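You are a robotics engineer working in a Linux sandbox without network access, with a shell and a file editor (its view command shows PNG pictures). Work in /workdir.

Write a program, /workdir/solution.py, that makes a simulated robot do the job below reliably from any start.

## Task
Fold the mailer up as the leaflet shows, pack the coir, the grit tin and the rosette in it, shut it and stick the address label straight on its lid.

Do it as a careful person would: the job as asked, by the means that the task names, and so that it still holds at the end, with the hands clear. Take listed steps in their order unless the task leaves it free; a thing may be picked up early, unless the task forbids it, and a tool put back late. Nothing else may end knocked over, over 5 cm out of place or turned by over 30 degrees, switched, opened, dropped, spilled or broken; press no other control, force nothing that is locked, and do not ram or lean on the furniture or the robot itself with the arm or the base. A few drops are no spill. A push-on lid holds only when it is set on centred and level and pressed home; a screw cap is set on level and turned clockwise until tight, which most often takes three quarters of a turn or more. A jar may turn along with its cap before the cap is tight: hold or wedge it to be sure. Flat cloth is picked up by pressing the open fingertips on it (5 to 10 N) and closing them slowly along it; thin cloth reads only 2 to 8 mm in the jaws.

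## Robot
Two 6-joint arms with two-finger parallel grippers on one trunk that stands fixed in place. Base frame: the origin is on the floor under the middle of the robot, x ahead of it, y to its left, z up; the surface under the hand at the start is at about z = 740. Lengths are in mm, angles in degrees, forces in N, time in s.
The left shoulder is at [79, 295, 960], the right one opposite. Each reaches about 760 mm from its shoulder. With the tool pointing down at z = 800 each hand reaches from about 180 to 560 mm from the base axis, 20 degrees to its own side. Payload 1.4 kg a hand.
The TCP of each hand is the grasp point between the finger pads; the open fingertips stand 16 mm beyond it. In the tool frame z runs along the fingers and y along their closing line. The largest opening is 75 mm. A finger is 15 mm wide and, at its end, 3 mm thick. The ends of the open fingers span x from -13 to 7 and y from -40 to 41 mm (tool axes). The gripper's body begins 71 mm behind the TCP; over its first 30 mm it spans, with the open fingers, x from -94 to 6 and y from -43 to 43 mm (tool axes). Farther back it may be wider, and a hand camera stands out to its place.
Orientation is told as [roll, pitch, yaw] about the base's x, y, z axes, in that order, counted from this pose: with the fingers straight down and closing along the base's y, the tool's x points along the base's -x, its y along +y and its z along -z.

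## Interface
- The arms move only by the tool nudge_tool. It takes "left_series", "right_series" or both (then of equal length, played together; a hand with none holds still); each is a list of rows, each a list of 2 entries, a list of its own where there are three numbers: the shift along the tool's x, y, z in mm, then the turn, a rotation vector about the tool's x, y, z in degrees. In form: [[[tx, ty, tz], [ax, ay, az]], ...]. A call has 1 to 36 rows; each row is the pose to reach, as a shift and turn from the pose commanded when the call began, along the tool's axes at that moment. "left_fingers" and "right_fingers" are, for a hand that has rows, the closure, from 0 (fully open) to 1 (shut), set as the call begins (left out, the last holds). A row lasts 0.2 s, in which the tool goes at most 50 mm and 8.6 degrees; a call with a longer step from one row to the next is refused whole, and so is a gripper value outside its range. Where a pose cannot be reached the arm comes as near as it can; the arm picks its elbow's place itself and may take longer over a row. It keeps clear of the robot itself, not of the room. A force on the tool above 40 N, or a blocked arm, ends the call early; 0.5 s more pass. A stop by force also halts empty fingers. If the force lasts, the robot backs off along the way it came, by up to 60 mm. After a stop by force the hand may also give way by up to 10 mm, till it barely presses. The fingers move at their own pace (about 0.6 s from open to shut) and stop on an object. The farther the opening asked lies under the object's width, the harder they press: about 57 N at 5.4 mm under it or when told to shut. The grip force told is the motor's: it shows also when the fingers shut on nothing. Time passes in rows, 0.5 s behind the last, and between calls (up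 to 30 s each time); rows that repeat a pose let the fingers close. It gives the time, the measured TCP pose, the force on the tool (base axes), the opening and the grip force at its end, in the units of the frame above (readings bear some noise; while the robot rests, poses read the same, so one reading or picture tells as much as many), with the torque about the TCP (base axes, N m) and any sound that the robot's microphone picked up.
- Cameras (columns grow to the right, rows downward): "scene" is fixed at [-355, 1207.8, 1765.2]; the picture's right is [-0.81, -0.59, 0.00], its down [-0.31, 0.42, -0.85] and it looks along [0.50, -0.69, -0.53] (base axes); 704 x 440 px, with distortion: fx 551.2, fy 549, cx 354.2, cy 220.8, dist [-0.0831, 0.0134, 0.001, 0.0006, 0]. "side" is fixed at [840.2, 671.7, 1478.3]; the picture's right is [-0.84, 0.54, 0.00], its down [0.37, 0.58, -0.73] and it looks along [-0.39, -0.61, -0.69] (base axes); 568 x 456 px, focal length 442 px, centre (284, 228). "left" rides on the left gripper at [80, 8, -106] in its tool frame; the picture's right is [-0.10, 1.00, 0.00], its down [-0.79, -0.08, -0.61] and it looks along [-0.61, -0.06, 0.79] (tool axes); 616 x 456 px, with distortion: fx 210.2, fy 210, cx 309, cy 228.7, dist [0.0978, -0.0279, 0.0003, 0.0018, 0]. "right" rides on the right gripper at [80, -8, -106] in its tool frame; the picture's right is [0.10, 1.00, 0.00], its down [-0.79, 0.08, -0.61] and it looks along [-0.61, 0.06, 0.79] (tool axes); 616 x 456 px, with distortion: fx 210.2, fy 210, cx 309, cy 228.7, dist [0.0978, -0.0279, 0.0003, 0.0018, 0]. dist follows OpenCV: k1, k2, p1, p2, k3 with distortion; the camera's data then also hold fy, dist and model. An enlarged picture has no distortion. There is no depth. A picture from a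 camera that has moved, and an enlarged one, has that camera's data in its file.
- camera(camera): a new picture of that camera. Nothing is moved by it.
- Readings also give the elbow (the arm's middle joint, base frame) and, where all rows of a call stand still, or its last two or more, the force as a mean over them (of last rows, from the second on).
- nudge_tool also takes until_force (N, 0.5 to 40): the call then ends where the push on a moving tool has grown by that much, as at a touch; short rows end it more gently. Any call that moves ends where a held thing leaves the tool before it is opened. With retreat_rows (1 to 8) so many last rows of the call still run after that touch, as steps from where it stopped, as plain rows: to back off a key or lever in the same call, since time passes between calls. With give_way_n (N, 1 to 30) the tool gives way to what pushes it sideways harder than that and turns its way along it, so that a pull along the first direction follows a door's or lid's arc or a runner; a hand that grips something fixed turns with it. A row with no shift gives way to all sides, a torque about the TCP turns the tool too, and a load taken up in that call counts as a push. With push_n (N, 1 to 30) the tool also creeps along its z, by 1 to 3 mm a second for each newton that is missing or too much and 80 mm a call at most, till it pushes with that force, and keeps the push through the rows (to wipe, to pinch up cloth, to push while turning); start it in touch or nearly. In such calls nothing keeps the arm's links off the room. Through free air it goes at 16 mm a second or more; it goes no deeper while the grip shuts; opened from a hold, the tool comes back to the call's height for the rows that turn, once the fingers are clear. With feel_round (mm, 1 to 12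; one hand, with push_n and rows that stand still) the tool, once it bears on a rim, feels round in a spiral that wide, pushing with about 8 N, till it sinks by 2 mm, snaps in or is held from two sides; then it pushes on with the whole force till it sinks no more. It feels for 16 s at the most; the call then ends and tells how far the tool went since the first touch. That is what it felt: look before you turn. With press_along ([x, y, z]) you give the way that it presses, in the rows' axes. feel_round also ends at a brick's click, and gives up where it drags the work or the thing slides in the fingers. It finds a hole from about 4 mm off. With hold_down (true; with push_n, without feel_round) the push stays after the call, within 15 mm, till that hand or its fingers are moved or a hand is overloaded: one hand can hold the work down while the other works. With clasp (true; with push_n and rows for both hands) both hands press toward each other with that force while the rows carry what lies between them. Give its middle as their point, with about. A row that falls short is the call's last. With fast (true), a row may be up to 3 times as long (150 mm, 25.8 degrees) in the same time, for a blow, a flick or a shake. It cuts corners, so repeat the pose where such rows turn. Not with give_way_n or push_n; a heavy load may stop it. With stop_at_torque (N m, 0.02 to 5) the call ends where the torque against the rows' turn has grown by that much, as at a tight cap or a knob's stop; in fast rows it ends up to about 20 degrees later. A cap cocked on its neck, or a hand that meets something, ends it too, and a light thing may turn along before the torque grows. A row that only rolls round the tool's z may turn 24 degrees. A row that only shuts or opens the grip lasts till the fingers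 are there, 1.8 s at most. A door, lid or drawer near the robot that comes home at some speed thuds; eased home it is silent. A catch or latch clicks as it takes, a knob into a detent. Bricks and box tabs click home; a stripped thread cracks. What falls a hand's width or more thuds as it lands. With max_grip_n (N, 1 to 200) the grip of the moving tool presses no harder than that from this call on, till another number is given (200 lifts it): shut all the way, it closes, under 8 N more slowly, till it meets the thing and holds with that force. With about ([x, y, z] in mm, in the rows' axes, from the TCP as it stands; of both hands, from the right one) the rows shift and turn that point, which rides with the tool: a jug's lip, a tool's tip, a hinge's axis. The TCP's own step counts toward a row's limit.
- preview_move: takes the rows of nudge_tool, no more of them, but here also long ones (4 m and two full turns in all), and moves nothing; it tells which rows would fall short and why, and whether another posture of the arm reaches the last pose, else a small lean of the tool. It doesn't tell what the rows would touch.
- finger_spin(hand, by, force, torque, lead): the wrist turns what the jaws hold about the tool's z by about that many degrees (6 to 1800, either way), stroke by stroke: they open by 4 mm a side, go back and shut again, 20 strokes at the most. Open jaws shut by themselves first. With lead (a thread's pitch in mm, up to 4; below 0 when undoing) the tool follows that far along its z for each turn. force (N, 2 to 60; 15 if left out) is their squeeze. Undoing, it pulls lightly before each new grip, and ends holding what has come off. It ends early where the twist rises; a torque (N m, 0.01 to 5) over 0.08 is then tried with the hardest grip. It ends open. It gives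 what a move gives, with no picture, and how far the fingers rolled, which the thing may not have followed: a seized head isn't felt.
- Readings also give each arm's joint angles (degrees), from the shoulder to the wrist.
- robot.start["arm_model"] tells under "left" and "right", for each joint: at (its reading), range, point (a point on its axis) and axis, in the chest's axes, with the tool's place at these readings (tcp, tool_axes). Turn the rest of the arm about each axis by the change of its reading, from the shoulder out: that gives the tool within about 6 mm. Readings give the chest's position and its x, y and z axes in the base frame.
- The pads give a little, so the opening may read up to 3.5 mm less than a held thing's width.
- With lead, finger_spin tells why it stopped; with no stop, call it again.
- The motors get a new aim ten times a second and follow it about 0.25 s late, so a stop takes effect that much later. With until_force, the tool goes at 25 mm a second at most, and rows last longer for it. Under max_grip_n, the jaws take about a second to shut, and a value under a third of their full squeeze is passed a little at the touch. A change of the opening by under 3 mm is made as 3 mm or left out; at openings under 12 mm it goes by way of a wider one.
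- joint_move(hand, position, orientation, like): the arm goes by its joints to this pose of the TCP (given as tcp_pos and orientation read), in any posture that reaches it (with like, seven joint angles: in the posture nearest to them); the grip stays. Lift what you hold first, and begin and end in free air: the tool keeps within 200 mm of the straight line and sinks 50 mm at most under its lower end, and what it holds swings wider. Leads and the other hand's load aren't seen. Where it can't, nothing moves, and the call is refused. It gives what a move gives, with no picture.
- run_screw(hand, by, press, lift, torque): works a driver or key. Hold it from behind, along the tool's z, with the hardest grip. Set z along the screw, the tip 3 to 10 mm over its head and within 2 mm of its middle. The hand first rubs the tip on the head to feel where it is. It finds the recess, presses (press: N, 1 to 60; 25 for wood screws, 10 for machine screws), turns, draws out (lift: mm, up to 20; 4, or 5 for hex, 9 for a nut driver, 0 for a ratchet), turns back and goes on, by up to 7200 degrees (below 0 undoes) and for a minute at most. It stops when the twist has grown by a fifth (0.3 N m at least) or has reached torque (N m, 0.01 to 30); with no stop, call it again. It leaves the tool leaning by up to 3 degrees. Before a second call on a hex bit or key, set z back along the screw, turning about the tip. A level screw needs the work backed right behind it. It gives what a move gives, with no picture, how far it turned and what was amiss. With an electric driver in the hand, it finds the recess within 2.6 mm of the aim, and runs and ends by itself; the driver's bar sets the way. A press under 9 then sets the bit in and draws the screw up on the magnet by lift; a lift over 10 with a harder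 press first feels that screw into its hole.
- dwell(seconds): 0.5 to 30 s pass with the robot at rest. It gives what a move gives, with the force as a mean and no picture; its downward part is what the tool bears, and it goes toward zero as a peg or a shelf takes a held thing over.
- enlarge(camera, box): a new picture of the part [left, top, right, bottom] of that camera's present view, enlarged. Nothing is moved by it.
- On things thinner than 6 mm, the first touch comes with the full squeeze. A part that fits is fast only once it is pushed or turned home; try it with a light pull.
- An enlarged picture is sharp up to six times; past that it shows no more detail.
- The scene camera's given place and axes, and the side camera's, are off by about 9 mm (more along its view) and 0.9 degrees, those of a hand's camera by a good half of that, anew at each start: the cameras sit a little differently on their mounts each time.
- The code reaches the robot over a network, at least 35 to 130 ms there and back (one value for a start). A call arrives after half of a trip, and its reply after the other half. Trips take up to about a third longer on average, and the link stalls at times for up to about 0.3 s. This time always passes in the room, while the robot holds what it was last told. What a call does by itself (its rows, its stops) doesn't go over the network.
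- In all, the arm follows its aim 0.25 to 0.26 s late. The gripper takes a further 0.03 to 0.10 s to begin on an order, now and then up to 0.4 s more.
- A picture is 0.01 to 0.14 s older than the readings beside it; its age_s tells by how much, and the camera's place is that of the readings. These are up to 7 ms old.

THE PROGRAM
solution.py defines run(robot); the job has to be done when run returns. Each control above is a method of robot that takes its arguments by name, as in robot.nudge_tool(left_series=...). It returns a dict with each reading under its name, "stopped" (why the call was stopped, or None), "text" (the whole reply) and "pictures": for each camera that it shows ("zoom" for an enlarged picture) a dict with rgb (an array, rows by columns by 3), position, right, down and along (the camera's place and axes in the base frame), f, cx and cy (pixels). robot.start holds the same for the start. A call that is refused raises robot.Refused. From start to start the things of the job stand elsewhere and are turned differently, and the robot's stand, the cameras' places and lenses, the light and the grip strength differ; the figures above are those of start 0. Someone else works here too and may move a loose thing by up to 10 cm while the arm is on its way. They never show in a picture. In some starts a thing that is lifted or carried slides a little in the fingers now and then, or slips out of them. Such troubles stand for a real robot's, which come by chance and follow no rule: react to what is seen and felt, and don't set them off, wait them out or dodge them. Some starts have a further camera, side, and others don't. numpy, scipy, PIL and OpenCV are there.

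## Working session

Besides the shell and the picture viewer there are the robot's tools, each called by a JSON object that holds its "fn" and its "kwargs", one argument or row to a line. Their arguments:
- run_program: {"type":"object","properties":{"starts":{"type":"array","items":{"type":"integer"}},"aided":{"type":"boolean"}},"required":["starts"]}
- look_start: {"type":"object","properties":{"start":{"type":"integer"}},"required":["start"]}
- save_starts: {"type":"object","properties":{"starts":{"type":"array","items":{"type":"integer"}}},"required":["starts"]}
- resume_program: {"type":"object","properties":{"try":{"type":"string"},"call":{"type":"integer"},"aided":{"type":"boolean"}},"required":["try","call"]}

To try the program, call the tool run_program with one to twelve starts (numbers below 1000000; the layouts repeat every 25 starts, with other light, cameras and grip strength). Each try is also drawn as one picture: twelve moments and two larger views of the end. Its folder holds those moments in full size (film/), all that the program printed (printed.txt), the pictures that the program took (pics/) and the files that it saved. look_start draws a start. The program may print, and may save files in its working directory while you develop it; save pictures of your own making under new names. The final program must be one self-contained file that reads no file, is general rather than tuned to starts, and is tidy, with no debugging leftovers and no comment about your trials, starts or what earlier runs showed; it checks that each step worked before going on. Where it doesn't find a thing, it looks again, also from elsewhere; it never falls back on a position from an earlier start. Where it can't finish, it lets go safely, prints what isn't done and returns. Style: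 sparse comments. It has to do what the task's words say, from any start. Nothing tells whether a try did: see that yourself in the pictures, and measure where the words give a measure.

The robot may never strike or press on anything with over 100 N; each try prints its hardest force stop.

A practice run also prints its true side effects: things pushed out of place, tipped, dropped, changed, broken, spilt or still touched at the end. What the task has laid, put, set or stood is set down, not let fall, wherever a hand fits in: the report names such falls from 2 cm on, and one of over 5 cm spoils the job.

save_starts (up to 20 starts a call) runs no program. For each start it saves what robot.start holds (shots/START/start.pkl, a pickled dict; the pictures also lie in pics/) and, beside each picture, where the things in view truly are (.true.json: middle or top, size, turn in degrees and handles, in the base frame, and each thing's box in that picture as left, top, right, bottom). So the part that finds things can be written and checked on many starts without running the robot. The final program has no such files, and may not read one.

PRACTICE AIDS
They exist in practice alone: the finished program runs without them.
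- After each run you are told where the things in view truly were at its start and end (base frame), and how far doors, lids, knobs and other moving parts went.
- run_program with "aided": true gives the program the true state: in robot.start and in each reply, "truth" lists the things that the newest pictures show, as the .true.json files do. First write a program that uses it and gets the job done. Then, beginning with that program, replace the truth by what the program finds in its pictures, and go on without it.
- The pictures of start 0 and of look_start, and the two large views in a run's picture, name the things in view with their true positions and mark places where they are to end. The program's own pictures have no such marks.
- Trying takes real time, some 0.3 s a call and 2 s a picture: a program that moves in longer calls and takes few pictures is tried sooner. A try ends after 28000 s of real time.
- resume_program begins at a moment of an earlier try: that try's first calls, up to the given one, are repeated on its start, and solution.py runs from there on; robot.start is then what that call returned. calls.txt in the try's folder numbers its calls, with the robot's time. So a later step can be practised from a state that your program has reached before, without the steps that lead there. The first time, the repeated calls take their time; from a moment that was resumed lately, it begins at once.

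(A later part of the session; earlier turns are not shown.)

{"fn": "run_program", "kwargs": {
  "starts": [0,1,3,4,5,6,8,11],
  "aided": true
}}

```text
start 0: the program ran to its end; ended at 342 s after 194 calls; force stops 0; side effects: none; picture: runs/174_start0/film.png
truly, at the start (base frame, mm): mailer middle [409.0, 52.0, 741.0], turned -87.0 degrees; coir middle [541.0, 293.0, 760.0], turned 160.0 degrees; mailer inside top [413.0, 53.0, 743.0], turned -87.0 degrees; grit tin middle [570.0, 373.0, 760.0], turned 160.0 degrees; rosette middle [600.0, 451.0, 766.0], turned 160.0 degrees; address label middle [496.0, -267.0, 815.0], turned -108.0 degrees; mailer right front ear middle [320.0, -82.0, 741.0], turned to -0.0 degrees (shut 90.0, open 0.0); mailer front wall middle [311.0, 47.0, 741.0], turned to 0.0 degrees (shut 90.0, open 0.0); mailer left front ear middle [305.0, 175.0, 741.0], turned to -0.0 degrees (shut 90.0, open 0.0); mailer left wall top middle [400.0, 228.0, 741.0], turned to 0.0 degrees (shut 90.0, open 0.0); mailer left inner wall middle [398.0, 265.0, 741.0], turned to 0.0 degrees (shut 90.0, open 0.0); mailer left outer wall middle [402.0, 190.0, 741.0], turned to 0.0 degrees (shut 90.0, open 0.0); mailer right outer wall middle [417.0, -85.0, 741.0], turned to 0.0 degrees (shut 90.0, open 0.0); mailer right wall top middle [419.0, -123.0, 741.0], turned to 0.0 degrees (shut 90.0, open 0.0); mailer right inner wall middle [421.0, -160.0, 741.0], turned to 0.0 degrees (shut 90.0, open 0.0); mailer left back ear middle [499.0, 186.0, 741.0], turned to 0.0 degrees (shut 90.0, open 0.0)
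truly, at the end (base frame, mm): mailer middle [325.0, -36.0, 741.0], turned -89.0 degrees; coir middle [541.0, 293.0, 760.0], turned 160.0 degrees; mailer inside top [329.0, -36.0, 743.0], turned -89.0 degrees; grit tin middle [570.0, 373.0, 760.0], turned 160.0 degrees; rosette middle [600.0, 451.0, 766.0], turned 160.0 degrees; address label middle [496.0, -267.0, 815.0], turned -108.0 degrees; mailer right front ear middle [239.0, -167.0, 763.0], turned to -0.6 degrees (shut 90.0, open 0.0); mailer front wall middle [236.0, -38.0, 764.0], turned to 41.9 degrees (shut 90.0, open 0.0); mailer left lid wing middle [401.0, 83.0, 872.0], turned to 2.7 degrees (shut 90.0, open 0.0); mailer right outer wall middle [328.0, -174.0, 742.0], turned to 0.0 degrees (shut 90.0, open 0.0); mailer right lid wing middle [407.0, -153.0, 872.0], turned to 0.0 degrees (shut 90.0, open 0.0); mailer right wall top middle [329.0, -212.0, 742.0], turned to 0.6 degrees (shut 90.0, open 0.0); mailer left front ear middle [254.0, 61.0, 785.0], turned to 91.6 degrees (shut 90.0, open 0.0); mailer lid middle [405.0, -35.0, 871.0], turned to -11.0 degrees (shut 90.0, open 0.0); mailer left inner wall middle [321.0, 177.0, 742.0], turned to -0.1 degrees (shut 90.0, open 0.0); mailer left wall top middle [321.0, 139.0, 742.0], turned to 0.1 degrees (shut 90.0, open 0.0)
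truly, parts that move: mailer right front ear turns from 90 (shut) to 0 (open) degrees: -0 at the start, -0.7 to 0.4 on the way, -0.6 at the end; mailer front wall turns from 90 (shut) to 0 (open) degrees: 0 at the start, 0 to 86.1 on the way, 41.9 at the end; mailer left front ear turns from 90 (shut) to 0 (open) degrees: -0 at the start, -0 to 172 on the way, 91.6 at the end; mailer left wall top turns from 90 (shut) to 0 (open) degrees: 0 at the start, 0 to 0.4 on the way, 0.1 at the end; mailer left inner wall turns from 90 (shut) to 0 (open) degrees: 0 at the start, -0.1 to 0 on the way, -0.1 at the end; mailer left outer wall turns from 90 (shut) to 0 (open) degrees: 0 at the start, -0.1 to 0.5 on the way, -0 at the end; mailer right outer wall turns from 90 (shut) to 0 (open) degrees: 0 at the start, 0 to 6.2 on the way, 0 at the end; mailer right wall top turns from 90 (shut) to 0 (open) degrees: 0 at the start, 0 to 3.1 on the way, 0.6 at the end

start 1: the program ran to its end; ended at 951 s after 533 calls; force stops 0; side effects: none; picture: runs/174_start1/film.png
truly, at the start (base frame, mm): mailer middle [318.0, 11.0, 741.0], turned -90.0 degrees; coir middle [345.0, 336.0, 760.0], turned 78.0 degrees; mailer inside top [322.0, 11.0, 743.0], turned -90.0 degrees; grit tin middle [428.0, 317.0, 760.0], turned 78.0 degrees; rosette middle [509.0, 298.0, 766.0], turned 78.0 degrees; address label middle [383.0, -396.0, 815.0], turned -59.0 degrees; mailer front wall middle [219.0, 11.0, 741.0], turned to 0.0 degrees (shut 90.0, open 0.0); mailer right front ear middle [220.0, -118.0, 741.0], turned to -0.0 degrees (shut 90.0, open 0.0); mailer right outer wall middle [317.0, -127.0, 741.0], turned to 0.0 degrees (shut 90.0, open 0.0);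 mailer right wall top middle [317.0, -165.0, 741.0], turned to 0.0 degrees (shut 90.0, open 0.0); mailer back wall middle [416.0, 10.0, 741.0], turned to -0.0 degrees (shut 90.0, open 0.0); mailer right back ear middle [414.0, -118.0, 741.0], turned to 0.0 degrees (shut 90.0, open 0.0); mailer right inner wall middle [317.0, -202.0, 741.0], turned to 0.0 degrees (shut 90.0, open 0.0); mailer left front ear middle [221.0, 140.0, 741.0], turned to -0.0 degrees (shut 90.0, open 0.0); mailer left outer wall middle [318.0, 149.0, 741.0], turned to 0.0 degrees (shut 90.0, open 0.0); mailer left wall top middle [318.0, 187.0, 741.0], turned to 0.0 degrees (shut 90.0, open 0.0)
truly, at the end (base frame, mm): mailer middle [418.0, -8.0, 741.0], turned -74.0 degrees; mailer inside top [421.0, -7.0, 743.0], turned -74.0 degrees; rosette middle [393.0, 51.0, 760.0], turned 62.0 degrees; address label middle [417.0, -9.0, 810.0], turned -74.0 degrees; mailer left wall top middle [390.0, 88.0, 811.0], turned to 80.4 degrees (shut 90.0, open 0.0); mailer right wall top middle [445.0, -105.0, 812.0], turned to 73.3 degrees (shut 90.0, open 0.0); mailer right front ear middle [409.0, -115.0, 776.0], turned to 89.6 degrees (shut 90.0, open 0.0); mailer left front ear middle [355.0, 78.0, 776.0], turned to 89.6 degrees (shut 90.0, open 0.0); mailer left outer wall middle [389.0, 91.0, 776.0], turned to 89.7 degrees (shut 90.0, open 0.0); mailer left lid wing middle [393.0, 81.0, 782.0], turned to 89.2 degrees (shut 90.0, open 0.0); mailer left inner wall middle [391.0, 84.0, 778.0], turned to 98.9 degrees (shut 90.0, open 0.0); mailer right outer wall middle [446.0, -108.0, 776.0], turned to 89.8 degrees (shut 90.0, open 0.0); label feeder middle [415.0, -377.0, 777.0], turned -59.0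 degrees; mailer right lid wing middle [443.0, -97.0, 782.0], turned to 89.2 degrees (shut 90.0, open 0.0); mailer right inner wall middle [444.0, -101.0, 778.0], turned to 105.9 degrees (shut 90.0, open 0.0); mailer left back ear middle [424.0, 97.0, 774.0], turned to 89.6 degrees (shut 90.0, open 0.0)
truly, parts that move: mailer front wall turns from 90 (shut) to 0 (open) degrees: 0 at the start, 0 to 90.1 on the way, 86.9 at the end; mailer right front ear turns from 90 (shut) to 0 (open) degrees: -0 at the start, -1.3 to 172 on the way, 89.6 at the end; mailer right outer wall turns from 90 (shut) to 0 (open) degrees: 0 at the start, -0.1 to 90.3 on the way, 89.8 at the end; mailer right wall top turns from 90 (shut) to 0 (open) degrees: 0 at the start, 0 to 78.4 on the way, 73.3 at the end; mailer back wall turns from 90 (shut) to 0 (open) degrees: -0 at the start, -0.3 to 162.7 on the way, 91.1 at the end; mailer right back ear turns from 90 (shut) to 0 (open) degrees: 0 at the start, -78.8 to 172 on the way, 89.6 at the end; mailer right inner wall turns from 90 (shut) to 0 (open) degrees: 0 at the start, 0 to 109.7 on the way, 105.9 at the end; mailer left front ear turns from 90 (shut) to 0 (open) degrees: -0 at the start, -0 to 172 on the way, 89.6 at the end

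start 3: the program ran to its end; ended at 1010 s after 602 calls; force stops 0; side effects: none; picture: runs/174_start3/film.png
truly, at the start (base frame, mm): mailer middle [357.0, 59.0, 741.0], turned -109.0 degrees; coir middle [546.0, 377.0, 760.0], turned -99.0 degrees; mailer inside top [361.0, 58.0, 743.0], turned -109.0 degrees; grit tin middle [462.0, 390.0, 760.0], turned -99.0 degrees; rosette middle [380.0, 404.0, 766.0], turned -99.0 degrees; address label middle [417.0, -331.0, 815.0], turned -70.0 degrees; label feeder middle [452.0, -318.0, 777.0], turned -70.0 degrees; mailer left inner wall middle [426.0, 261.0, 741.0], turned to 0.0 degrees (shut 90.0, open 0.0); mailer left front ear middle [307.0, 213.0, 741.0], turned to -0.0 degrees (shut 90.0, open 0.0); mailer left wall top middle [414.0, 226.0, 741.0], turned to 0.0 degrees (shut 90.0, open 0.0); goods board middle [462.0, 390.0, 744.0], turned -99.0 degrees; mailer left outer wall middle [402.0, 190.0, 741.0], turned to 0.0 degrees (shut 90.0, open 0.0); mailer right inner wall middle [288.0, -142.0, 741.0], turned to 0.0 degrees (shut 90.0, open 0.0); mailer left back ear middle [491.0, 150.0, 741.0], turned to 0.0 degrees (shut 90.0, open 0.0); mailer right wall top middle [300.0, -107.0, 741.0], turned to 0.0 degrees (shut 90.0, open 0.0); mailer front wall middle [264.0, 91.0, 741.0], turned to 0.0 degrees (shut 90.0, open 0.0)
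truly, at the end (base frame, mm): mailer middle [410.0, -4.0, 741.0], turned -70.0 degrees; coir middle [418.0, -50.0, 754.0], turned 109.0 degrees; mailer inside top [413.0, -2.0, 743.0], turned -70.0 degrees; grit tin middle [401.0, 7.0, 754.0], turned -137.0 degrees; rosette middle [383.0, 58.0, 760.0], turned -122.0 degrees; address label middle [408.0, -2.0, 810.0], turned -70.0 degrees; mailer left wall top middle [375.0, 90.0, 811.0], turned to 81.8 degrees (shut 90.0, open 0.0); mailer right wall top middle [444.0, -98.0, 811.0], turned to 82.9 degrees (shut 90.0, open 0.0); label feeder middle [452.0, -318.0, 777.0], turned -70.0 degrees; mailer right front ear middle [411.0, -110.0, 775.0], turned to 89.6 degrees (shut 90.0, open 0.0); mailer left outer wall middle [374.0, 93.0, 776.0], turned to 89.7 degrees (shut 90.0, open 0.0); mailer left front ear middle [342.0, 78.0, 775.0], turned to 89.6 degrees (shut 90.0, open 0.0); mailer left lid wing middle [379.0, 83.0, 782.0], turned to 89.2 degrees (shut 90.0, open 0.0); mailer left inner wall middle [377.0, 87.0, 777.0], turned to 97.5 degrees (shut 90.0, open 0.0); mailer right outer wall middle [445.0, -101.0, 776.0], turned to 89.6 degrees (shut 90.0, open 0.0); mailer right lid wing middle [442.0, -90.0, 782.0], turned to 89.2 degrees (shut 90.0, open 0.0)
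truly, parts that move: mailer left inner wall turns from 90 (shut) to 0 (open) degrees: 0 at the start, -0.1 to 110.6 on the way, 97.5 at the end; mailer left front ear turns from 90 (shut) to 0 (open) degrees: -0 at the start, -0 to 172 on the way, 89.6 at the end; mailer left wall top turns from 90 (shut) to 0 (open) degrees: 0 at the start, 0 to 99.4 on the way, 81.8 at the end; mailer left outer wall turns from 90 (shut) to 0 (open) degrees: 0 at the start, -0.1 to 90.3 on the way, 89.7 at the end; mailer right inner wall turns from 90 (shut) to 0 (open) degrees: 0 at the start, 0 to 109.5 on the way, 96.4 at the end; mailer left back ear turns from 90 (shut) to 0 (open) degrees: 0 at the start, -78.8 to 172 on the way, 89.6 at the end; mailer right wall top turns from 90 (shut) to 0 (open) degrees: 0 at the start, 0 to 99.6 on the way, 82.9 at the end; mailer front wall turns from 90 (shut) to 0 (open) degrees: 0 at the start, 0 to 90.4 on the way, 89.3 at the end

start 4: the program ran to its end; ended at 983 s after 466 calls; force stops 1, the hardest at 44 N; side effects: none; picture: runs/174_start4/film.png
truly, at the start (base frame, mm): mailer middle [327.0, 143.0, 741.0], turned -83.0 degrees; coir middle [260.0, 475.0, 760.0], turned 78.0 degrees; mailer inside top [331.0, 144.0, 743.0], turned -83.0 degrees; grit tin middle [343.0, 457.0, 760.0], turned 78.0 degrees; rosette middle [424.0, 438.0, 766.0], turned 78.0 degrees; address label middle [394.0, -254.0, 815.0], turned -61.0 degrees; mailer right front ear middle [247.0, 3.0, 741.0], turned to -0.0 degrees (shut 90.0, open 0.0); goods board middle [343.0, 457.0, 744.0], turned 78.0 degrees; mailer left inner wall middle [299.0, 354.0, 741.0], turned to 0.0 degrees (shut 90.0, open 0.0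); mailer front wall middle [230.0, 130.0, 741.0], turned to 0.0 degrees (shut 90.0, open 0.0); mailer right outer wall middle [345.0, 6.0, 741.0], turned to 0.0 degrees (shut 90.0, open 0.0); mailer left wall top middle [304.0, 317.0, 741.0], turned to 0.0 degrees (shut 90.0, open 0.0); mailer right wall top middle [350.0, -31.0, 741.0], turned to 0.0 degrees (shut 90.0, open 0.0); mailer left outer wall middle [309.0, 280.0, 741.0], turned to 0.0 degrees (shut 90.0, open 0.0); mailer right inner wall middle [355.0, -68.0, 741.0], turned to 0.0 degrees (shut 90.0, open 0.0); mailer right back ear middle [440.0, 28.0, 741.0], turned to 0.0 degrees (shut 90.0, open 0.0)
truly, at the end (base frame, mm): mailer middle [385.0, 83.0, 741.0], turned -29.0 degrees; coir middle [394.0, 124.0, 754.0], turned -29.0 degrees; mailer inside top [387.0, 87.0, 743.0], turned -29.0 degrees; grit tin middle [343.0, 150.0, 754.0], turned 90.0 degrees; rosette middle [346.0, 78.0, 760.0], turned -83.0 degrees; address label middle [394.0, -258.0, 815.0], turned -64.0 degrees; mailer left lid wing middle [321.0, 163.0, 873.0], turned to 84.2 degrees (shut 90.0, open 0.0); mailer tuck flap middle [401.0, 112.0, 929.0], turned to 101.1 degrees (shut 90.0, open 0.0); mailer lid middle [416.0, 139.0, 873.0], turned to 1.8 degrees (shut 90.0, open 0.0); mailer left wall top middle [297.0, 132.0, 811.0], turned to 80.8 degrees (shut 90.0, open 0.0); mailer left back ear middle [315.0, 163.0, 775.0], turned to 89.6 degrees (shut 90.0, open 0.0); mailer left inner wall middle [301.0, 130.0, 778.0], turned to 98.5 degrees (shut 90.0, open 0.0); mailer left outer wall middle [294.0, 134.0, 776.0], turned to 89.7 degrees (shut 90.0, open 0.0); mailer back wall middle [416.0, 140.0, 776.0], turned to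 89.1 degrees (shut 90.0, open 0.0); mailer right lid wing middle [493.0, 69.0, 873.0], turned to 67.7 degrees (shut 90.0, open 0.0); mailer left front ear middle [280.0, 101.0, 775.0], turned to 89.6 degrees (shut 90.0, open 0.0)
truly, parts that move: mailer right front ear turns from 90 (shut) to 0 (open) degrees: -0 at the start, -1.6 to 172 on the way, 89.3 at the end; mailer left inner wall turns from 90 (shut) to 0 (open) degrees: 0 at the start, -0.1 to 109.5 on the way, 98.5 at the end; mailer front wall turns from 90 (shut) to 0 (open) degrees: 0 at the start, 0 to 89.9 on the way, 89.4 at the end; mailer right outer wall turns from 90 (shut) to 0 (open) degrees: 0 at the start, 0 to 90.4 on the way, 51.6 at the end; mailer left wall top turns from 90 (shut) to 0 (open) degrees: 0 at the start, 0 to 93.1 on the way, 80.8 at the end; mailer right wall top turns from 90 (shut) to 0 (open) degrees: 0 at the start, 0 to 76.9 on the way, 27.4 at the end; mailer left outer wall turns from 90 (shut) to 0 (open) degrees: 0 at the start, -1 to 90.4 on the way, 89.7 at the end; mailer right inner wall turns from 90 (shut) to 0 (open) degrees: 0 at the start, 0 to 110.6 on the way, 81.2 at the end

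start 5: the program ran to its end; ended at 833 s after 481 calls; force stops 0; side effects: none; picture: runs/174_start5/film.png
truly, at the start (base frame, mm): mailer middle [341.0, -81.0, 741.0], turned -101.0 degrees; coir middle [320.0, 235.0, 760.0], turned -179.0 degrees; mailer inside top [345.0, -82.0, 743.0], turned -101.0 degrees; grit tin middle [318.0, 320.0, 760.0], turned -179.0 degrees; rosette middle [318.0, 403.0, 766.0], turned -179.0 degrees; address label middle [375.0, -444.0, 815.0], turned -119.0 degrees; mailer front wall middle [245.0, -63.0, 741.0], turned to 0.0 degrees (shut 90.0, open 0.0); mailer left inner wall middle [381.0, 128.0, 741.0], turned to 0.0 degrees (shut 90.0, open 0.0); mailer left front ear middle [270.0, 63.0, 741.0], turned to -0.0 degrees (shut 90.0, open 0.0); mailer left wall top middle [374.0, 91.0, 741.0], turned to 0.0 degrees (shut 90.0, open 0.0); mailer right front ear middle [222.0, -190.0, 741.0], turned to -0.0 degrees (shut 90.0, open 0.0); mailer left outer wall middle [367.0, 54.0, 741.0], turned to 0.0 degrees (shut 90.0, open 0.0); mailer right outer wall middle [316.0, -217.0, 741.0], turned to 0.0 degrees (shut 90.0, open 0.0); goods board middle [318.0, 320.0, 744.0], turned -179.0 degrees; mailer right wall top middle [309.0, -254.0, 741.0], turned to 0.0 degrees (shut 90.0, open 0.0); mailer back wall middle [438.0, -100.0, 741.0], turned to -0.0 degrees (shut 90.0, open 0.0)
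truly, at the end (base frame, mm): mailer middle [493.0, -2.0, 741.0], turned -94.0 degrees; coir middle [483.0, -44.0, 754.0], turned 87.0 degrees; mailer inside top [497.0, -2.0, 743.0], turned -94.0 degrees; grit tin middle [485.0, 15.0, 754.0], turned 165.0 degrees; rosette middle [483.0, 63.0, 760.0], turned 149.0 degrees; address label middle [375.0, -444.0, 815.0], turned -119.0 degrees; mailer right lid wing middle [482.0, -94.0, 822.0], turned to 88.5 degrees (shut 90.0, open 0.0); mailer right wall top middle [486.0, -102.0, 811.0], turned to 82.1 degrees (shut 90.0, open 0.0); mailer left lid wing middle [494.0, 91.0, 822.0], turned to 88.5 degrees (shut 90.0, open 0.0); mailer left wall top middle [499.0, 98.0, 811.0], turned to 76.8 degrees (shut 90.0, open 0.0); mailer right outer wall middle [486.0, -105.0, 776.0], turned to 89.7 degrees (shut 90.0, open 0.0); mailer right inner wall middle [487.0, -98.0, 777.0], turned to 97.2 degrees (shut 90.0, open 0.0); mailer left front ear middle [465.0, 101.0, 774.0], turned to 89.6 degrees (shut 90.0, open 0.0); mailer right back ear middle [521.0, -104.0, 774.0], turned to 89.6 degrees (shut 90.0, open 0.0); mailer tuck flap middle [420.0, 3.0, 871.0], turned to 42.6 degrees (shut 90.0, open 0.0); mailer left outer wall middle [499.0, 102.0, 776.0], turned to 89.7 degrees (shut 90.0, open 0.0)
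truly, parts that move: mailer front wall turns from 90 (shut) to 0 (open) degrees: 0 at the start, 0 to 91.1 on the way, 91.1 at the end; mailer left inner wall turns from 90 (shut) to 0 (open) degrees: 0 at the start, 0 to 106.7 on the way, 102.5 at the end; mailer left front ear turns from 90 (shut) to 0 (open) degrees: -0 at the start, -1.3 to 164.4 on the way, 89.6 at the end; mailer left wall top turns from 90 (shut) to 0 (open) degrees: 0 at the start, 0 to 81.9 on the way, 76.8 at the end; mailer right front ear turns from 90 (shut) to 0 (open) degrees: -0 at the start, -0 to 172 on the way, 89.6 at the end; mailer left outer wall turns from 90 (shut) to 0 (open) degrees: 0 at the start, 0 to 90.3 on the way, 89.7 at the end; mailer right outer wall turns from 90 (shut) to 0 (open) degrees: 0 at the start, -0.3 to 90.3 on the way, 89.7 at the end; mailer right wall top turns from 90 (shut) to 0 (open) degrees: 0 at the start, 0 to 99.3 on the way, 82.1 at the end

start 6: the program crashed; ended at 4 s after 4 calls; force stops 0; side effects: none; picture: runs/174_start6/film.png
truly, at the start (base frame, mm): mailer middle [356.0, -95.0, 741.0], turned -105.0 degrees; coir middle [531.0, 401.0, 760.0], turned -29.0 degrees; mailer inside top [360.0, -96.0, 743.0], turned -105.0 degrees; grit tin middle [490.0, 326.0, 760.0], turned -29.0 degrees; rosette middle [449.0, 254.0, 766.0], turned -29.0 degrees; address label middle [437.0, -374.0, 815.0], turned -112.0 degrees; mailer front wall middle [261.0, -70.0, 741.0], turned to 0.0 degrees (shut 90.0, open 0.0); mailer right outer wall middle [322.0, -229.0, 741.0], turned to 0.0 degrees (shut 90.0, open 0.0); mailer right front ear middle [230.0, -195.0, 741.0], turned to -0.0 degrees (shut 90.0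, open 0.0); mailer right wall top middle [312.0, -265.0, 741.0], turned to 0.0 degrees (shut 90.0, open 0.0); mailer back wall middle [452.0, -120.0, 741.0], turned to -0.0 degrees (shut 90.0, open 0.0); mailer right back ear middle [418.0, -244.0, 741.0], turned to 0.0 degrees (shut 90.0, open 0.0); mailer left front ear middle [295.0, 54.0, 741.0], turned to -0.0 degrees (shut 90.0, open 0.0); mailer right inner wall middle [303.0, -301.0, 741.0], turned to 0.0 degrees (shut 90.0, open 0.0); mailer left inner wall middle [410.0, 111.0, 741.0], turned to 0.0 degrees (shut 90.0, open 0.0); mailer left outer wall middle [391.0, 39.0, 741.0], turned to 0.0 degrees (shut 90.0, open 0.0)
truly, at the end (base frame, mm): mailer middle [356.0, -95.0, 741.0], turned -105.0 degrees; coir middle [531.0, 401.0, 760.0], turned -29.0 degrees; mailer inside top [360.0, -96.0, 743.0], turned -105.0 degrees; grit tin middle [490.0, 326.0, 760.0], turned -29.0 degrees; rosette middle [449.0, 254.0, 766.0], turned -29.0 degrees; address label middle [437.0, -374.0, 815.0], turned -112.0 degrees; mailer right inner wall middle [303.0, -301.0, 741.0], turned to 0.0 degrees (shut 90.0, open 0.0); mailer right wall top middle [312.0, -265.0, 741.0], turned to 0.0 degrees (shut 90.0, open 0.0); mailer right outer wall middle [322.0, -229.0, 741.0], turned to 0.0 degrees (shut 90.0, open 0.0); mailer right front ear middle [230.0, -195.0, 741.0], turned to -0.0 degrees (shut 90.0, open 0.0); mailer right back ear middle [418.0, -244.0, 741.0], turned to 0.0 degrees (shut 90.0, open 0.0); label feeder middle [472.0, -388.0, 777.0], turned -112.0 degrees; goods board middle [490.0, 326.0, 744.0], turned -29.0 degrees; mailer left inner wall middle [410.0, 111.0, 741.0], turned to 0.0 degrees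 (shut 90.0, open 0.0); mailer right lid wing middle [517.0, -258.0, 741.0], turned to 0.0 degrees (shut 90.0, open 0.0); mailer front wall middle [261.0, -70.0, 741.0], turned to 0.0 degrees (shut 90.0, open 0.0)
truly, parts that move: mailer front wall turns from 90 (shut) to 0 (open) degrees: 0 at the start, 0 to 0 on the way, 0 at the end; mailer right outer wall turns from 90 (shut) to 0 (open) degrees: 0 at the start, 0 to 0 on the way, 0 at the end; mailer right front ear turns from 90 (shut) to 0 (open) degrees: -0 at the start, -0 to -0 on the way, -0 at the end; mailer right wall top turns from 90 (shut) to 0 (open) degrees: 0 at the start, 0 to 0 on the way, 0 at the end; mailer back wall turns from 90 (shut) to 0 (open) degrees: -0 at the start, -0 to -0 on the way, -0 at the end; mailer right back ear turns from 90 (shut) to 0 (open) degrees: 0 at the start, 0 to 0 on the way, 0 at the end; mailer left front ear turns from 90 (shut) to 0 (open) degrees: -0 at the start, -0 to -0 on the way, -0 at the end; mailer right inner wall turns from 90 (shut) to 0 (open) degrees: 0 at the start, 0 to 0 on the way, 0 at the end
olution.py", line 4, in run
    def run(robot): play(robot,STEPS)
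                    ~~~~^^^^^^^^^^^^^
  File "/workdir/dev.py", line 125, in play
    try: getattr(job,n)(B); B.done=n; i+=1
         ~~~~~~~~~~~~~~^^^
  File "/workdir/job.py", line 468, in prepare
    B.box=survey(B); B.set_gauge(B.box)  #D
          ~~~~~~^^^
  File "/workdir/eye.py", line 23, in survey
    park(B,L,R,jaws={L:75,R:75}); tips=[t for h in SG for t in tip_sight(B.shot(h),B.width(h))]
                                                               ~~~~~~~~~^^^^^^^^^^^^^^^^^^^^^^
  File "/workdir/bot.py", line 53, in tip_sight
    cam=shot.cam; found=fingertips(cam,cam.px((points-shot.mount[0])@shot.mount[1]@cam.R.T+cam.o))
                        ~~~~~~~~~~^^^^^^^^^^^^^^^^^^^^^^^^^^^^^^^^^^^^^^^^^^^^^^^^^^^^^^^^^^^^^^^^
  File "/workdir/see.py", line 183, in fingertips
    level=(np.percentile(red[y+5*k:y+20*k,int(x)-3*k:int(x)+3*k],15)+np.median(red[y-4*k:y+4*k,int(x)-8*k:int(x)+8*k]))/2
           ~~~~~~~~~~~~~^^^^^^^^^^^^^^^^^^^^^^^^^^^^^^^^^^^^^^^^^^^^
    return _quantile_unchecked(
        a, q, axis, out, overwrite_input, method, keepdims, weights)
    return _ureduce(a,
                    func=_quantile_ureduce_func,
    ...<5 lines>...
                    overwrite_input=overwrite_input,
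                    method=method)
    r = func(a, **kwargs)
    result = _quantile(arr,
                       quantiles=q,
    ...<2 lines>...
                       out=out,
                       weights=wgt)
    slices_having_nans = np.isnan(arr[-1, ...])
                                  ~~~^^^^^^^^^
IndexError: index -1 is out of bounds for axis 0 with size 0

start 8: the program ran to its end; ended at 586 s after 334 calls; force stops 0; side effects: none; picture: runs/174_start8/film.png
truly, at the start (base frame, mm): mailer middle [404.0, 69.0, 741.0], turned -93.0 degrees; coir middle [586.0, 349.0, 760.0], turned -100.0 degrees; mailer inside top [408.0, 68.0, 743.0], turned -93.0 degrees; grit tin middle [502.0, 363.0, 760.0], turned -100.0 degrees; rosette middle [420.0, 379.0, 766.0], turned -100.0 degrees; address label middle [476.0, -360.0, 815.0], turned -95.0 degrees; mailer right front ear middle [299.0, -54.0, 741.0], turned to -0.0 degrees (shut 90.0, open 0.0); mailer front wall middle [305.0, 74.0, 741.0], turned to 0.0 degrees (shut 90.0, open 0.0); mailer right outer wall middle [396.0, -69.0, 741.0], turned to 0.0 degrees (shut 90.0, open 0.0); mailer right wall top middle [394.0, -107.0, 741.0], turned to 0.0 degrees (shut 90.0, open 0.0); mailer right inner wall middle [392.0, -144.0, 741.0], turned to 0.0 degrees (shut 90.0, open 0.0); mailer right back ear middle [493.0, -65.0, 741.0], turned to 0.0 degrees (shut 90.0, open 0.0); mailer left front ear middle [314.0, 203.0, 741.0], turned to -0.0 degrees (shut 90.0, open 0.0); mailer back wall middle [502.0, 63.0, 741.0], turned to -0.0 degrees (shut 90.0, open 0.0); mailer left outer wall middle [411.0, 206.0, 741.0], turned to 0.0 degrees (shut 90.0, open 0.0); mailer left wall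 top middle [414.0, 244.0, 741.0], turned to 0.0 degrees (shut 90.0, open 0.0)
truly, at the end (base frame, mm): mailer middle [382.0, 51.0, 741.0], turned -93.0 degrees; coir middle [586.0, 349.0, 760.0], turned -100.0 degrees; mailer inside top [386.0, 50.0, 743.0], turned -93.0 degrees; grit tin middle [502.0, 364.0, 760.0], turned -100.0 degrees; rosette middle [421.0, 380.0, 766.0], turned -100.0 degrees; address label middle [476.0, -360.0, 815.0], turned -95.0 degrees; mailer left lid wing middle [468.0, 164.0, 872.0], turned to 2.5 degrees (shut 90.0, open 0.0); mailer left front ear middle [328.0, 155.0, 785.0], turned to 87.0 degrees (shut 90.0, open 0.0); mailer left back ear middle [424.0, 148.0, 775.0], turned to 89.5 degrees (shut 90.0, open 0.0); mailer lid middle [462.0, 46.0, 871.0], turned to -12.0 degrees (shut 90.0, open 0.0); mailer left outer wall middle [390.0, 188.0, 742.0], turned to 0.0 degrees (shut 90.0, open 0.0); mailer tuck flap middle [484.0, 45.0, 962.0], turned to 0.1 degrees (shut 90.0, open 0.0); mailer front wall middle [298.0, 55.0, 769.0], turned to 53.6 degrees (shut 90.0, open 0.0); mailer left wall top middle [392.0, 226.0, 742.0], turned to 0.9 degrees (shut 90.0, open 0.0); mailer back wall middle [447.0, 47.0, 776.0], turned to 88.5 degrees (shut 90.0, open 0.0); mailer right wall top middle [374.0, -96.0, 799.0], turned to 31.9 degrees (shut 90.0, open 0.0)
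truly, parts that move: mailer right front ear turns from 90 (shut) to 0 (open) degrees: -0 at the start, -1.4 to 164.1 on the way, 86.5 at the end; mailer front wall turns from 90 (shut) to 0 (open) degrees: 0 at the start, 0 to 92.1 on the way, 53.6 at the end; mailer right outer wall turns from 90 (shut) to 0 (open) degrees: 0 at the start, -10 to 90.4 on the way, 51.8 at the end; mailer right wall top turns from 90 (shut) to 0 (open) degrees: 0 at the start, 0 to 60.3 on the way, 31.9 at the end; mailer right inner wall turns from 90 (shut) to 0 (open) degrees: 0 at the start, -0.1 to 135.5 on the way, 74.3 at the end; mailer right back ear turns from 90 (shut) to 0 (open) degrees: 0 at the start, -78.5 to 172 on the way, 89.3 at the end; mailer left front ear turns from 90 (shut) to 0 (open) degrees: -0 at the start, -0 to 172 on the way, 87 at the end; mailer back wall turns from 90 (shut) to 0 (open) degrees: -0 at the start, -0.2 to 162.6 on the way, 88.5 at the end

start 11: the program ran to its end; ended at 635 s after 371 calls; force stops 3, the hardest at 45 N; side effects: parcel left front ear is still touched; picture: runs/174_start11/film.png
truly, at the start (base frame, mm): mailer middle [296.0, 68.0, 741.0], turned -123.0 degrees; coir middle [444.0, 429.0, 760.0], turned -90.0 degrees; mailer inside top [299.0, 66.0, 743.0], turned -123.0 degrees; grit tin middle [359.0, 429.0, 760.0], turned -90.0 degrees; rosette middle [275.0, 430.0, 766.0], turned -90.0 degrees; address label middle [365.0, -290.0, 815.0], turned -79.0 degrees; mailer right outer wall middle [221.0, -48.0, 741.0], turned to 0.0 degrees (shut 90.0, open 0.0); mailer front wall middle [213.0, 121.0, 741.0], turned to 0.0 degrees (shut 90.0, open 0.0); mailer back wall middle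 [379.0, 15.0, 741.0], turned to -0.0 degrees (shut 90.0, open 0.0); mailer right front ear middle [144.0, 12.0, 741.0], turned to -0.0 degrees (shut 90.0, open 0.0); mailer right wall top middle [201.0, -80.0, 741.0], turned to 0.0 degrees (shut 90.0, open 0.0); mailer right back ear middle [308.0, -93.0, 741.0], turned to 0.0 degrees (shut 90.0, open 0.0); mailer right inner wall middle [181.0, -111.0, 741.0], turned to 0.0 degrees (shut 90.0, open 0.0); mailer left outer wall middle [370.0, 185.0, 741.0], turned to 0.0 degrees (shut 90.0, open 0.0); goods board middle [359.0, 429.0, 744.0], turned -90.0 degrees; mailer left front ear middle [283.0, 229.0, 741.0], turned to -0.0 degrees (shut 90.0, open 0.0)
truly, at the end (base frame, mm): mailer middle [404.0, 61.0, 783.0], turned -102.0 degrees; coir middle [444.0, 429.0, 760.0], turned -90.0 degrees; mailer inside top [408.0, 60.0, 781.0], turned -102.0 degrees; grit tin middle [359.0, 429.0, 760.0], turned -90.0 degrees; rosette middle [275.0, 430.0, 766.0], turned -90.0 degrees; address label middle [365.0, -290.0, 815.0], turned -79.0 degrees; mailer left front ear middle [408.0, 171.0, 857.0], turned to 72.2 degrees (shut 90.0, open 0.0); mailer front wall middle [358.0, 70.0, 859.0], turned to 52.3 degrees (shut 90.0, open 0.0); mailer right front ear middle [365.0, -36.0, 856.0], turned to 85.2 degrees (shut 90.0, open 0.0); mailer left outer wall middle [434.0, 196.0, 784.0], turned to 0.8 degrees (shut 90.0, open 0.0); mailer right inner wall middle [431.0, -81.0, 848.0], turned to 69.3 degrees (shut 90.0, open 0.0); mailer left back ear middle [486.0, 152.0, 784.0], turned to 76.5 degrees (shut 90.0, open 0.0); mailer left wall top middle [442.0, 233.0, 785.0], turned to 0.7 degrees (shut 90.0, open 0.0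); mailer right wall top middle [408.0, -94.0, 824.0], turned to 6.3 degrees (shut 90.0, open 0.0); mailer right outer wall middle [395.0, -66.0, 802.0], turned to 49.2 degrees (shut 90.0, open 0.0); mailer left inner wall middle [451.0, 269.0, 786.0], turned to 0.8 degrees (shut 90.0, open 0.0)
truly, parts that move: mailer right outer wall turns from 90 (shut) to 0 (open) degrees: 0 at the start, 0 to 90.3 on the way, 49.2 at the end; mailer front wall turns from 90 (shut) to 0 (open) degrees: 0 at the start, 0 to 92 on the way, 52.3 at the end; mailer back wall turns from 90 (shut) to 0 (open) degrees: -0 at the start, -0.2 to 161.7 on the way, 91.9 at the end; mailer right front ear turns from 90 (shut) to 0 (open) degrees: -0 at the start, -1.7 to 166.2 on the way, 85.2 at the end; mailer right wall top turns from 90 (shut) to 0 (open) degrees: 0 at the start, -6.8 to 72.1 on the way, 6.3 at the end; mailer right back ear turns from 90 (shut) to 0 (open) degrees: 0 at the start, -75.6 to 172 on the way, 89 at the end; mailer right inner wall turns from 90 (shut) to 0 (open) degrees: 0 at the start, 0 to 121.7 on the way, 69.3 at the end; mailer left outer wall turns from 90 (shut) to 0 (open) degrees: 0 at the start, -0.1 to 12.5 on the way, 0.8 at the end
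```

```bash
cd /workdir && ./bs
```

```text
## 174_start0 == raise_front /179 t=320 stops:0 short:10
FAILED first_ears the ears were missed
  ALL front 85 | back 92 | lid -24 | left front ear 92 | left back ear 92 | left wing 3 | right back ear -36 | M [328.6 -12.3] 3
--
FAILED raise_front the front wall was missed
  ALL front 42 | back 88 | lid -11 | left front ear 92 | left back ear 92 | left wing 3 | right back ear -35 | M [323.  -28.4] 3
## 174_start1 == end /533 t=950 stops:0 short:4
## 174_start11 == first_side /325 t=562 stops:4 short:5
FAILED first_side the right wall does not lock
  ALL front 86 | back 91 | lid -14 | left front ear 90 | left back ear 90 | left wing 2 | right front ear 89 | right back ear 89 | right outer 83 | right top 40 | right inner 67 | M [387.7 112. ] -2
--
FAILED first_side a hand did not get through: stopped in row 9 (right hand): the force on the tool passed its limit at 40 N (the readings are from after the stop); the commanded pose is now the measured one
  ALL front 91 | back 92 | lid -10 | left front ear 77 | left back ear 76 | left wing 3 | left top 7 | left inner 6 | right front ear 88 | right back ear 89 | right outer 28 | right inner 104 | M [412.4  24.4] -7
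## 174_start3 == end /602 t=1009 stops:0 short:3
FAILED first_ears the right hand did not get clear
  ALL front 87 | back 92 | lid -10 | left front ear 91 | left back ear 91 | left wing 3 | right back ear -36 | M [367.7   5. ] 6
## 174_start4 == shut_box /425 t=842 stops:1 short:9
FAILED shut_box a hand did not get through: stopped in row 15 (left hand): the held thing left the tool; the commanded pose is now the measured one
  ALL front 90 | back 91 | lid 25 | tuck 172 | left front ear 90 | left back ear 90 | left wing 85 | left outer 90 | left top 81 | left inner 99 | right front ear 89 | right back ear 91 | right wing 68 | right outer 52 | right top 27 | right inner 81 | M [290.2  82.3] 58
--
FAILED stock the mailer is not to be seen as it should be
## 174_start5 == shut_box /447 t=768 stops:0 short:1
FAILED shut_box the lid does not stay shut
  ALL front 91 | back 91 | lid 56 | tuck 42 | left front ear 90 | left back ear 90 | left wing 88 | left outer 90 | left top 77 | left inner 102 | right front ear 90 | right back ear 90 | right wing 88 | right outer 90 | right top 82 | right inner 97 | M [443.    6.3] -2
--
FAILED shut_box the lid does not stay shut
  ALL front 91 | back 91 | lid 57 | tuck 43 | left front ear 90 | left back ear 90 | left wing 88 | left outer 90 | left top 77 | left inner 102 | right front ear 90 | right back ear 90 | right wing 88 | right outer 90 | right top 82 | right inner 97 | M [487.    1.5] -4
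## 174_start6 == prepare /0 t=0 stops:0 short:0
    return _ureduce(a,
                    func=_quantile_ureduce_func,
    ...<5 lines>...
                    overwrite_input=overwrite_input,
## 174_start8 == first_side /286 t=506 stops:0 short:1
FAILED first_side the right wall does not lock
  ALL front 87 | back 92 | lid -11 | left front ear 90 | left back ear 90 | left wing 3 | right front ear 86 | right back ear 91 | right top 4 | right inner 23 | M [387.3  51.3] -3
--
FAILED first_side the right wall does not lock
  ALL front 87 | back 89 | lid -12 | left front ear 90 | left back ear 90 | left wing 2 | right front ear 86 | right back ear 89 | right outer 52 | right top 33 | right inner 76 | M [384.3  50.3] -3
```

```bash
cd /workdir && W=160 ./sg 174_start8 first_side FAILED | head -34; echo; W=160 ./sg 174_start11 first_side FAILED | sed '/FAILED/q' | grep -v sett
```

```text
== first_side /194 t=353
195 approach:65 trav R -12 236 165 F 5 -1 2 w0
196 raise_side:238 LOOK R q0.56 err 0 -3 r-0.2 t1 
197 raise_side:243 go L 3 100 13 F 1 -1 -1 w2.3 R -6 263 177 F 4 -1 0 w0 Lout=10 x=384 y=59 tilt=11
198 raise_side:244 go R -12 272 80 F -1 -1 2 w0
199 raise_side:244 go R -20 172 58 F 0 2 3 w0 Rout=-10 Rtop=4 Rinn=23 x=389 y=65 yaw=-2 tilt=9
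200 raise_side:246 go L 1 96 13 F 2 0 -1 w2.3 R -17 156 91 F -1 1 -5 w0
201 raise_side:246 go L 1 98 15 F -1 1 -1 w2.3 R -12 141 82 F -2 1 -2 w0 Lout=4 y=54 tilt=6
202 raise_side:246 go L 2 98 16 F -3 4 2 w2.3 R -13 128 58 F -3 3 2 w0 Lout=1 Rout=-0 y=50 tilt=1
203 raise_side:246 go L 2 99 16 F -4 3 3 w2.3 R -14 104 63 F 0 1 -5 w0 Rfe=93
204 raise_side:247 go R -13 104 108 F 1 0 -5 w0 Rfe=86
205 roll:251 go R -14 129 88 F 0 -2 4 w74.9
206 roll:252 go R -19 90 35 F -2 3 4 w74.9
207 roll:254 insi R -12 83 37 F 1 0 -4 w60.1
208 roll:254 insi R -11 82 26 F -3 3 2 w51.9
209 roll:254 insi R -12 83 15 F -3 4 2 w46
210 roll:254 insi R -13 91 18 F 3 -4 -3 w32
211 roll:254 insi R -11 98 26 F 3 -5 -3 w17.9
212 seat:259 go R -7 102 36 F -1 0 -4 w17.9
213 seat:259 sett R -8 102 37 F 3 -3 -3 w17.9
214 seat:259 jaws R -8 102 38 F 2 -2 -1 w2.7 Rfe=89 x=386
215 seat:259 go R -5 102 17 F -3 1 18 w3.1
216 seat:260 jaws R -9 106 11 F -1 0 5 w18.3 Rfe=86
217 seat:259 go R -11 106 29 F 3 -5 -4 w18.3
218 seat:259 sett R -11 106 35 F 0 0 -3 w18.3
219 seat:259 jaws R -11 103 36 F 1 -1 -1 w2.3 Rfe=89
220 seat:259 go R -8 102 16 F -5 2 23 w3.1
221 seat:260 jaws R -12 105 8 F -2 1 6 w17.9 Rfe=86
222 seat:259 go R -12 105 27 F 0 0 -3 w17.9
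223 seat:259 sett R -10 104 36 F 0 0 -4 w17.9
224 seat:259 jaws R -10 103 36 F 2 -3 -1 w2.7 Rfe=89
225 seat:259 go R -7 102 14 F -2 2 15 w3.1
226 seat:260 jaws R -10 103 9 F -1 0 5 w17.9 Rfe=86
227 seat:259 go R -11 105 28 F 0 1 -4 w17.9

== first_side /224 t=386
225 approach:65 trav R -21 237 165 F 4 -3 1 w0 x=383
226 raise_side:238 LOOK R q0.52 err -1 -1 r-0.3 t0 
227 raise_side:243 go L 3 99 11 F -1 0 4 w2.2 R -33 262 176 F 5 -1 0 w0 Lout=12 x=387 y=119 yaw=-2 tilt=13
228 raise_side:244 go R -32 272 77 F 0 0 4 w0
229 raise_side:244 go R -43 173 56 F -1 3 4 w0 Lfe=91 Rout=11 Rtop=6 Rinn=6 x=394 y=125 yaw=0
230 raise_side:246 go L 1 96 14 F 0 2 4 w2.2 R -39 152 92 F 0 2 -6 w0 Rout=27 y=120
231 raise_side:246 go L 2 97 13 F 1 3 -4 w2.2 R -40 142 82 F -3 4 1 w0 Lout=10 Rout=43 Rtop=4 Rinn=3 y=116 tilt=10
232 raise_side:246 go L 2 96 14 F -3 4 1 w2.2 R -41 135 54 F -4 4 2 w0 Lout=1 Rout=60 Rtop=1 tilt=1
233 raise_side:246 go L 1 96 13 F -2 4 1 w2.2 R -38 114 60 F -1 1 -6 w0 Rfe=89 Rout=85 y=119
234 raise_side:247 go R -29 109 108 F 1 2 -5 w0 Rout=88 x=390 y=117
235 roll:251 go R -31 135 88 F 0 0 4 w74.5 Rtop=5
236 roll:252 go R -27 89 46 F -1 4 7 w74.8 Rtop=66 Rinn=29
237 roll:254 insi R -24 83 46 F 0 2 -1 w59.8 Rinn=44 y=121
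238 roll:254 insi R -22 82 32 F -2 4 5 w51.9 Rinn=67
239 roll:254 insi R -23 84 17 F -2 5 3 w44.9 Rtop=70 Rinn=80 y=116
240 roll:254 insi R -21 91 19 F 3 -4 -3 w30.8 Rtop=72 Rinn=89 x=387 y=113 yaw=-2
241 roll:254 insi R -24 97 25 F 3 -6 -4 w16.9 Rinn=101
242 seat:259 go R -22 97 34 F 0 -2 -5 w16.9 Rtop=70 x=390 y=109
244 seat:259 jaws R -23 100 37 F 2 -5 0 w9 Rinn=111
245 seat:259 go R -24 103 23 F -8 4 29 w9.1 Rinn=109 y=114
246 seat:260 jaws R -22 105 13 F -3 2 9 w18.2
247 seat:259 go R -21 97 24 F 4 -6 -4 w18.3 Rtop=64 y=111
249 seat:259 jaws R -20 100 34 F 1 -1 -4 w9 Rtop=67 Rinn=112 y=109
250 seat:259 go R -22 104 20 F -10 5 31 w9 Rtop=70 Rinn=110 x=388 y=113
251 seat:260 jaws R -21 99 28 F -2 2 0 w17.9 Rtop=67 Rinn=106
252 seat:259 go R -16 98 22 F -3 1 -2 w18.1
254 seat:259 jaws R -17 100 32 F 0 -1 0 w9.2 Rtop=67 Rinn=113 y=110
255 seat:259 go R -17 100 11 F -2 2 10 w9.9 y=113
256 seat:260 jaws R -16 99 12 F -1 1 0 w17.6 Rinn=109
257 seat:259 go R -17 96 29 F 0 0 -5 w17.9 Rtop=61 y=110
259 seat:259 jaws R -18 99 37 F 0 -1 0 w8.8 Rtop=68 Rinn=112
260 seat:259 go R -19 104 24 F -8 4 33 w8.7 y=113
261 seat:260 jaws R -18 98 32 F -1 1 1 w17.8 Rtop=65 Rinn=106
262 seat:262 jaws R -17 98 32 F -1 1 1 w29.8 Rtop=62 Rinn=102
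263 seat:262 leav R -14 98 75 F 1 0 -4 w30 Rout=83 Rtop=43 Rinn=76 y=110
264 approach:65 trav R -64 214 146 F 5 -3 -1 w29.8 Rtop=40 Rinn=67
265 approach:65 trav R -68 213 157 F -4 2 -1 w29.8
266 lock_side:279 LOOK R q0.48 err -1 1 r-0.6 t0 Rout=47/83? Rtop=67/40 Rinn=87/67
FAILED first_side the right wall does not lock
```

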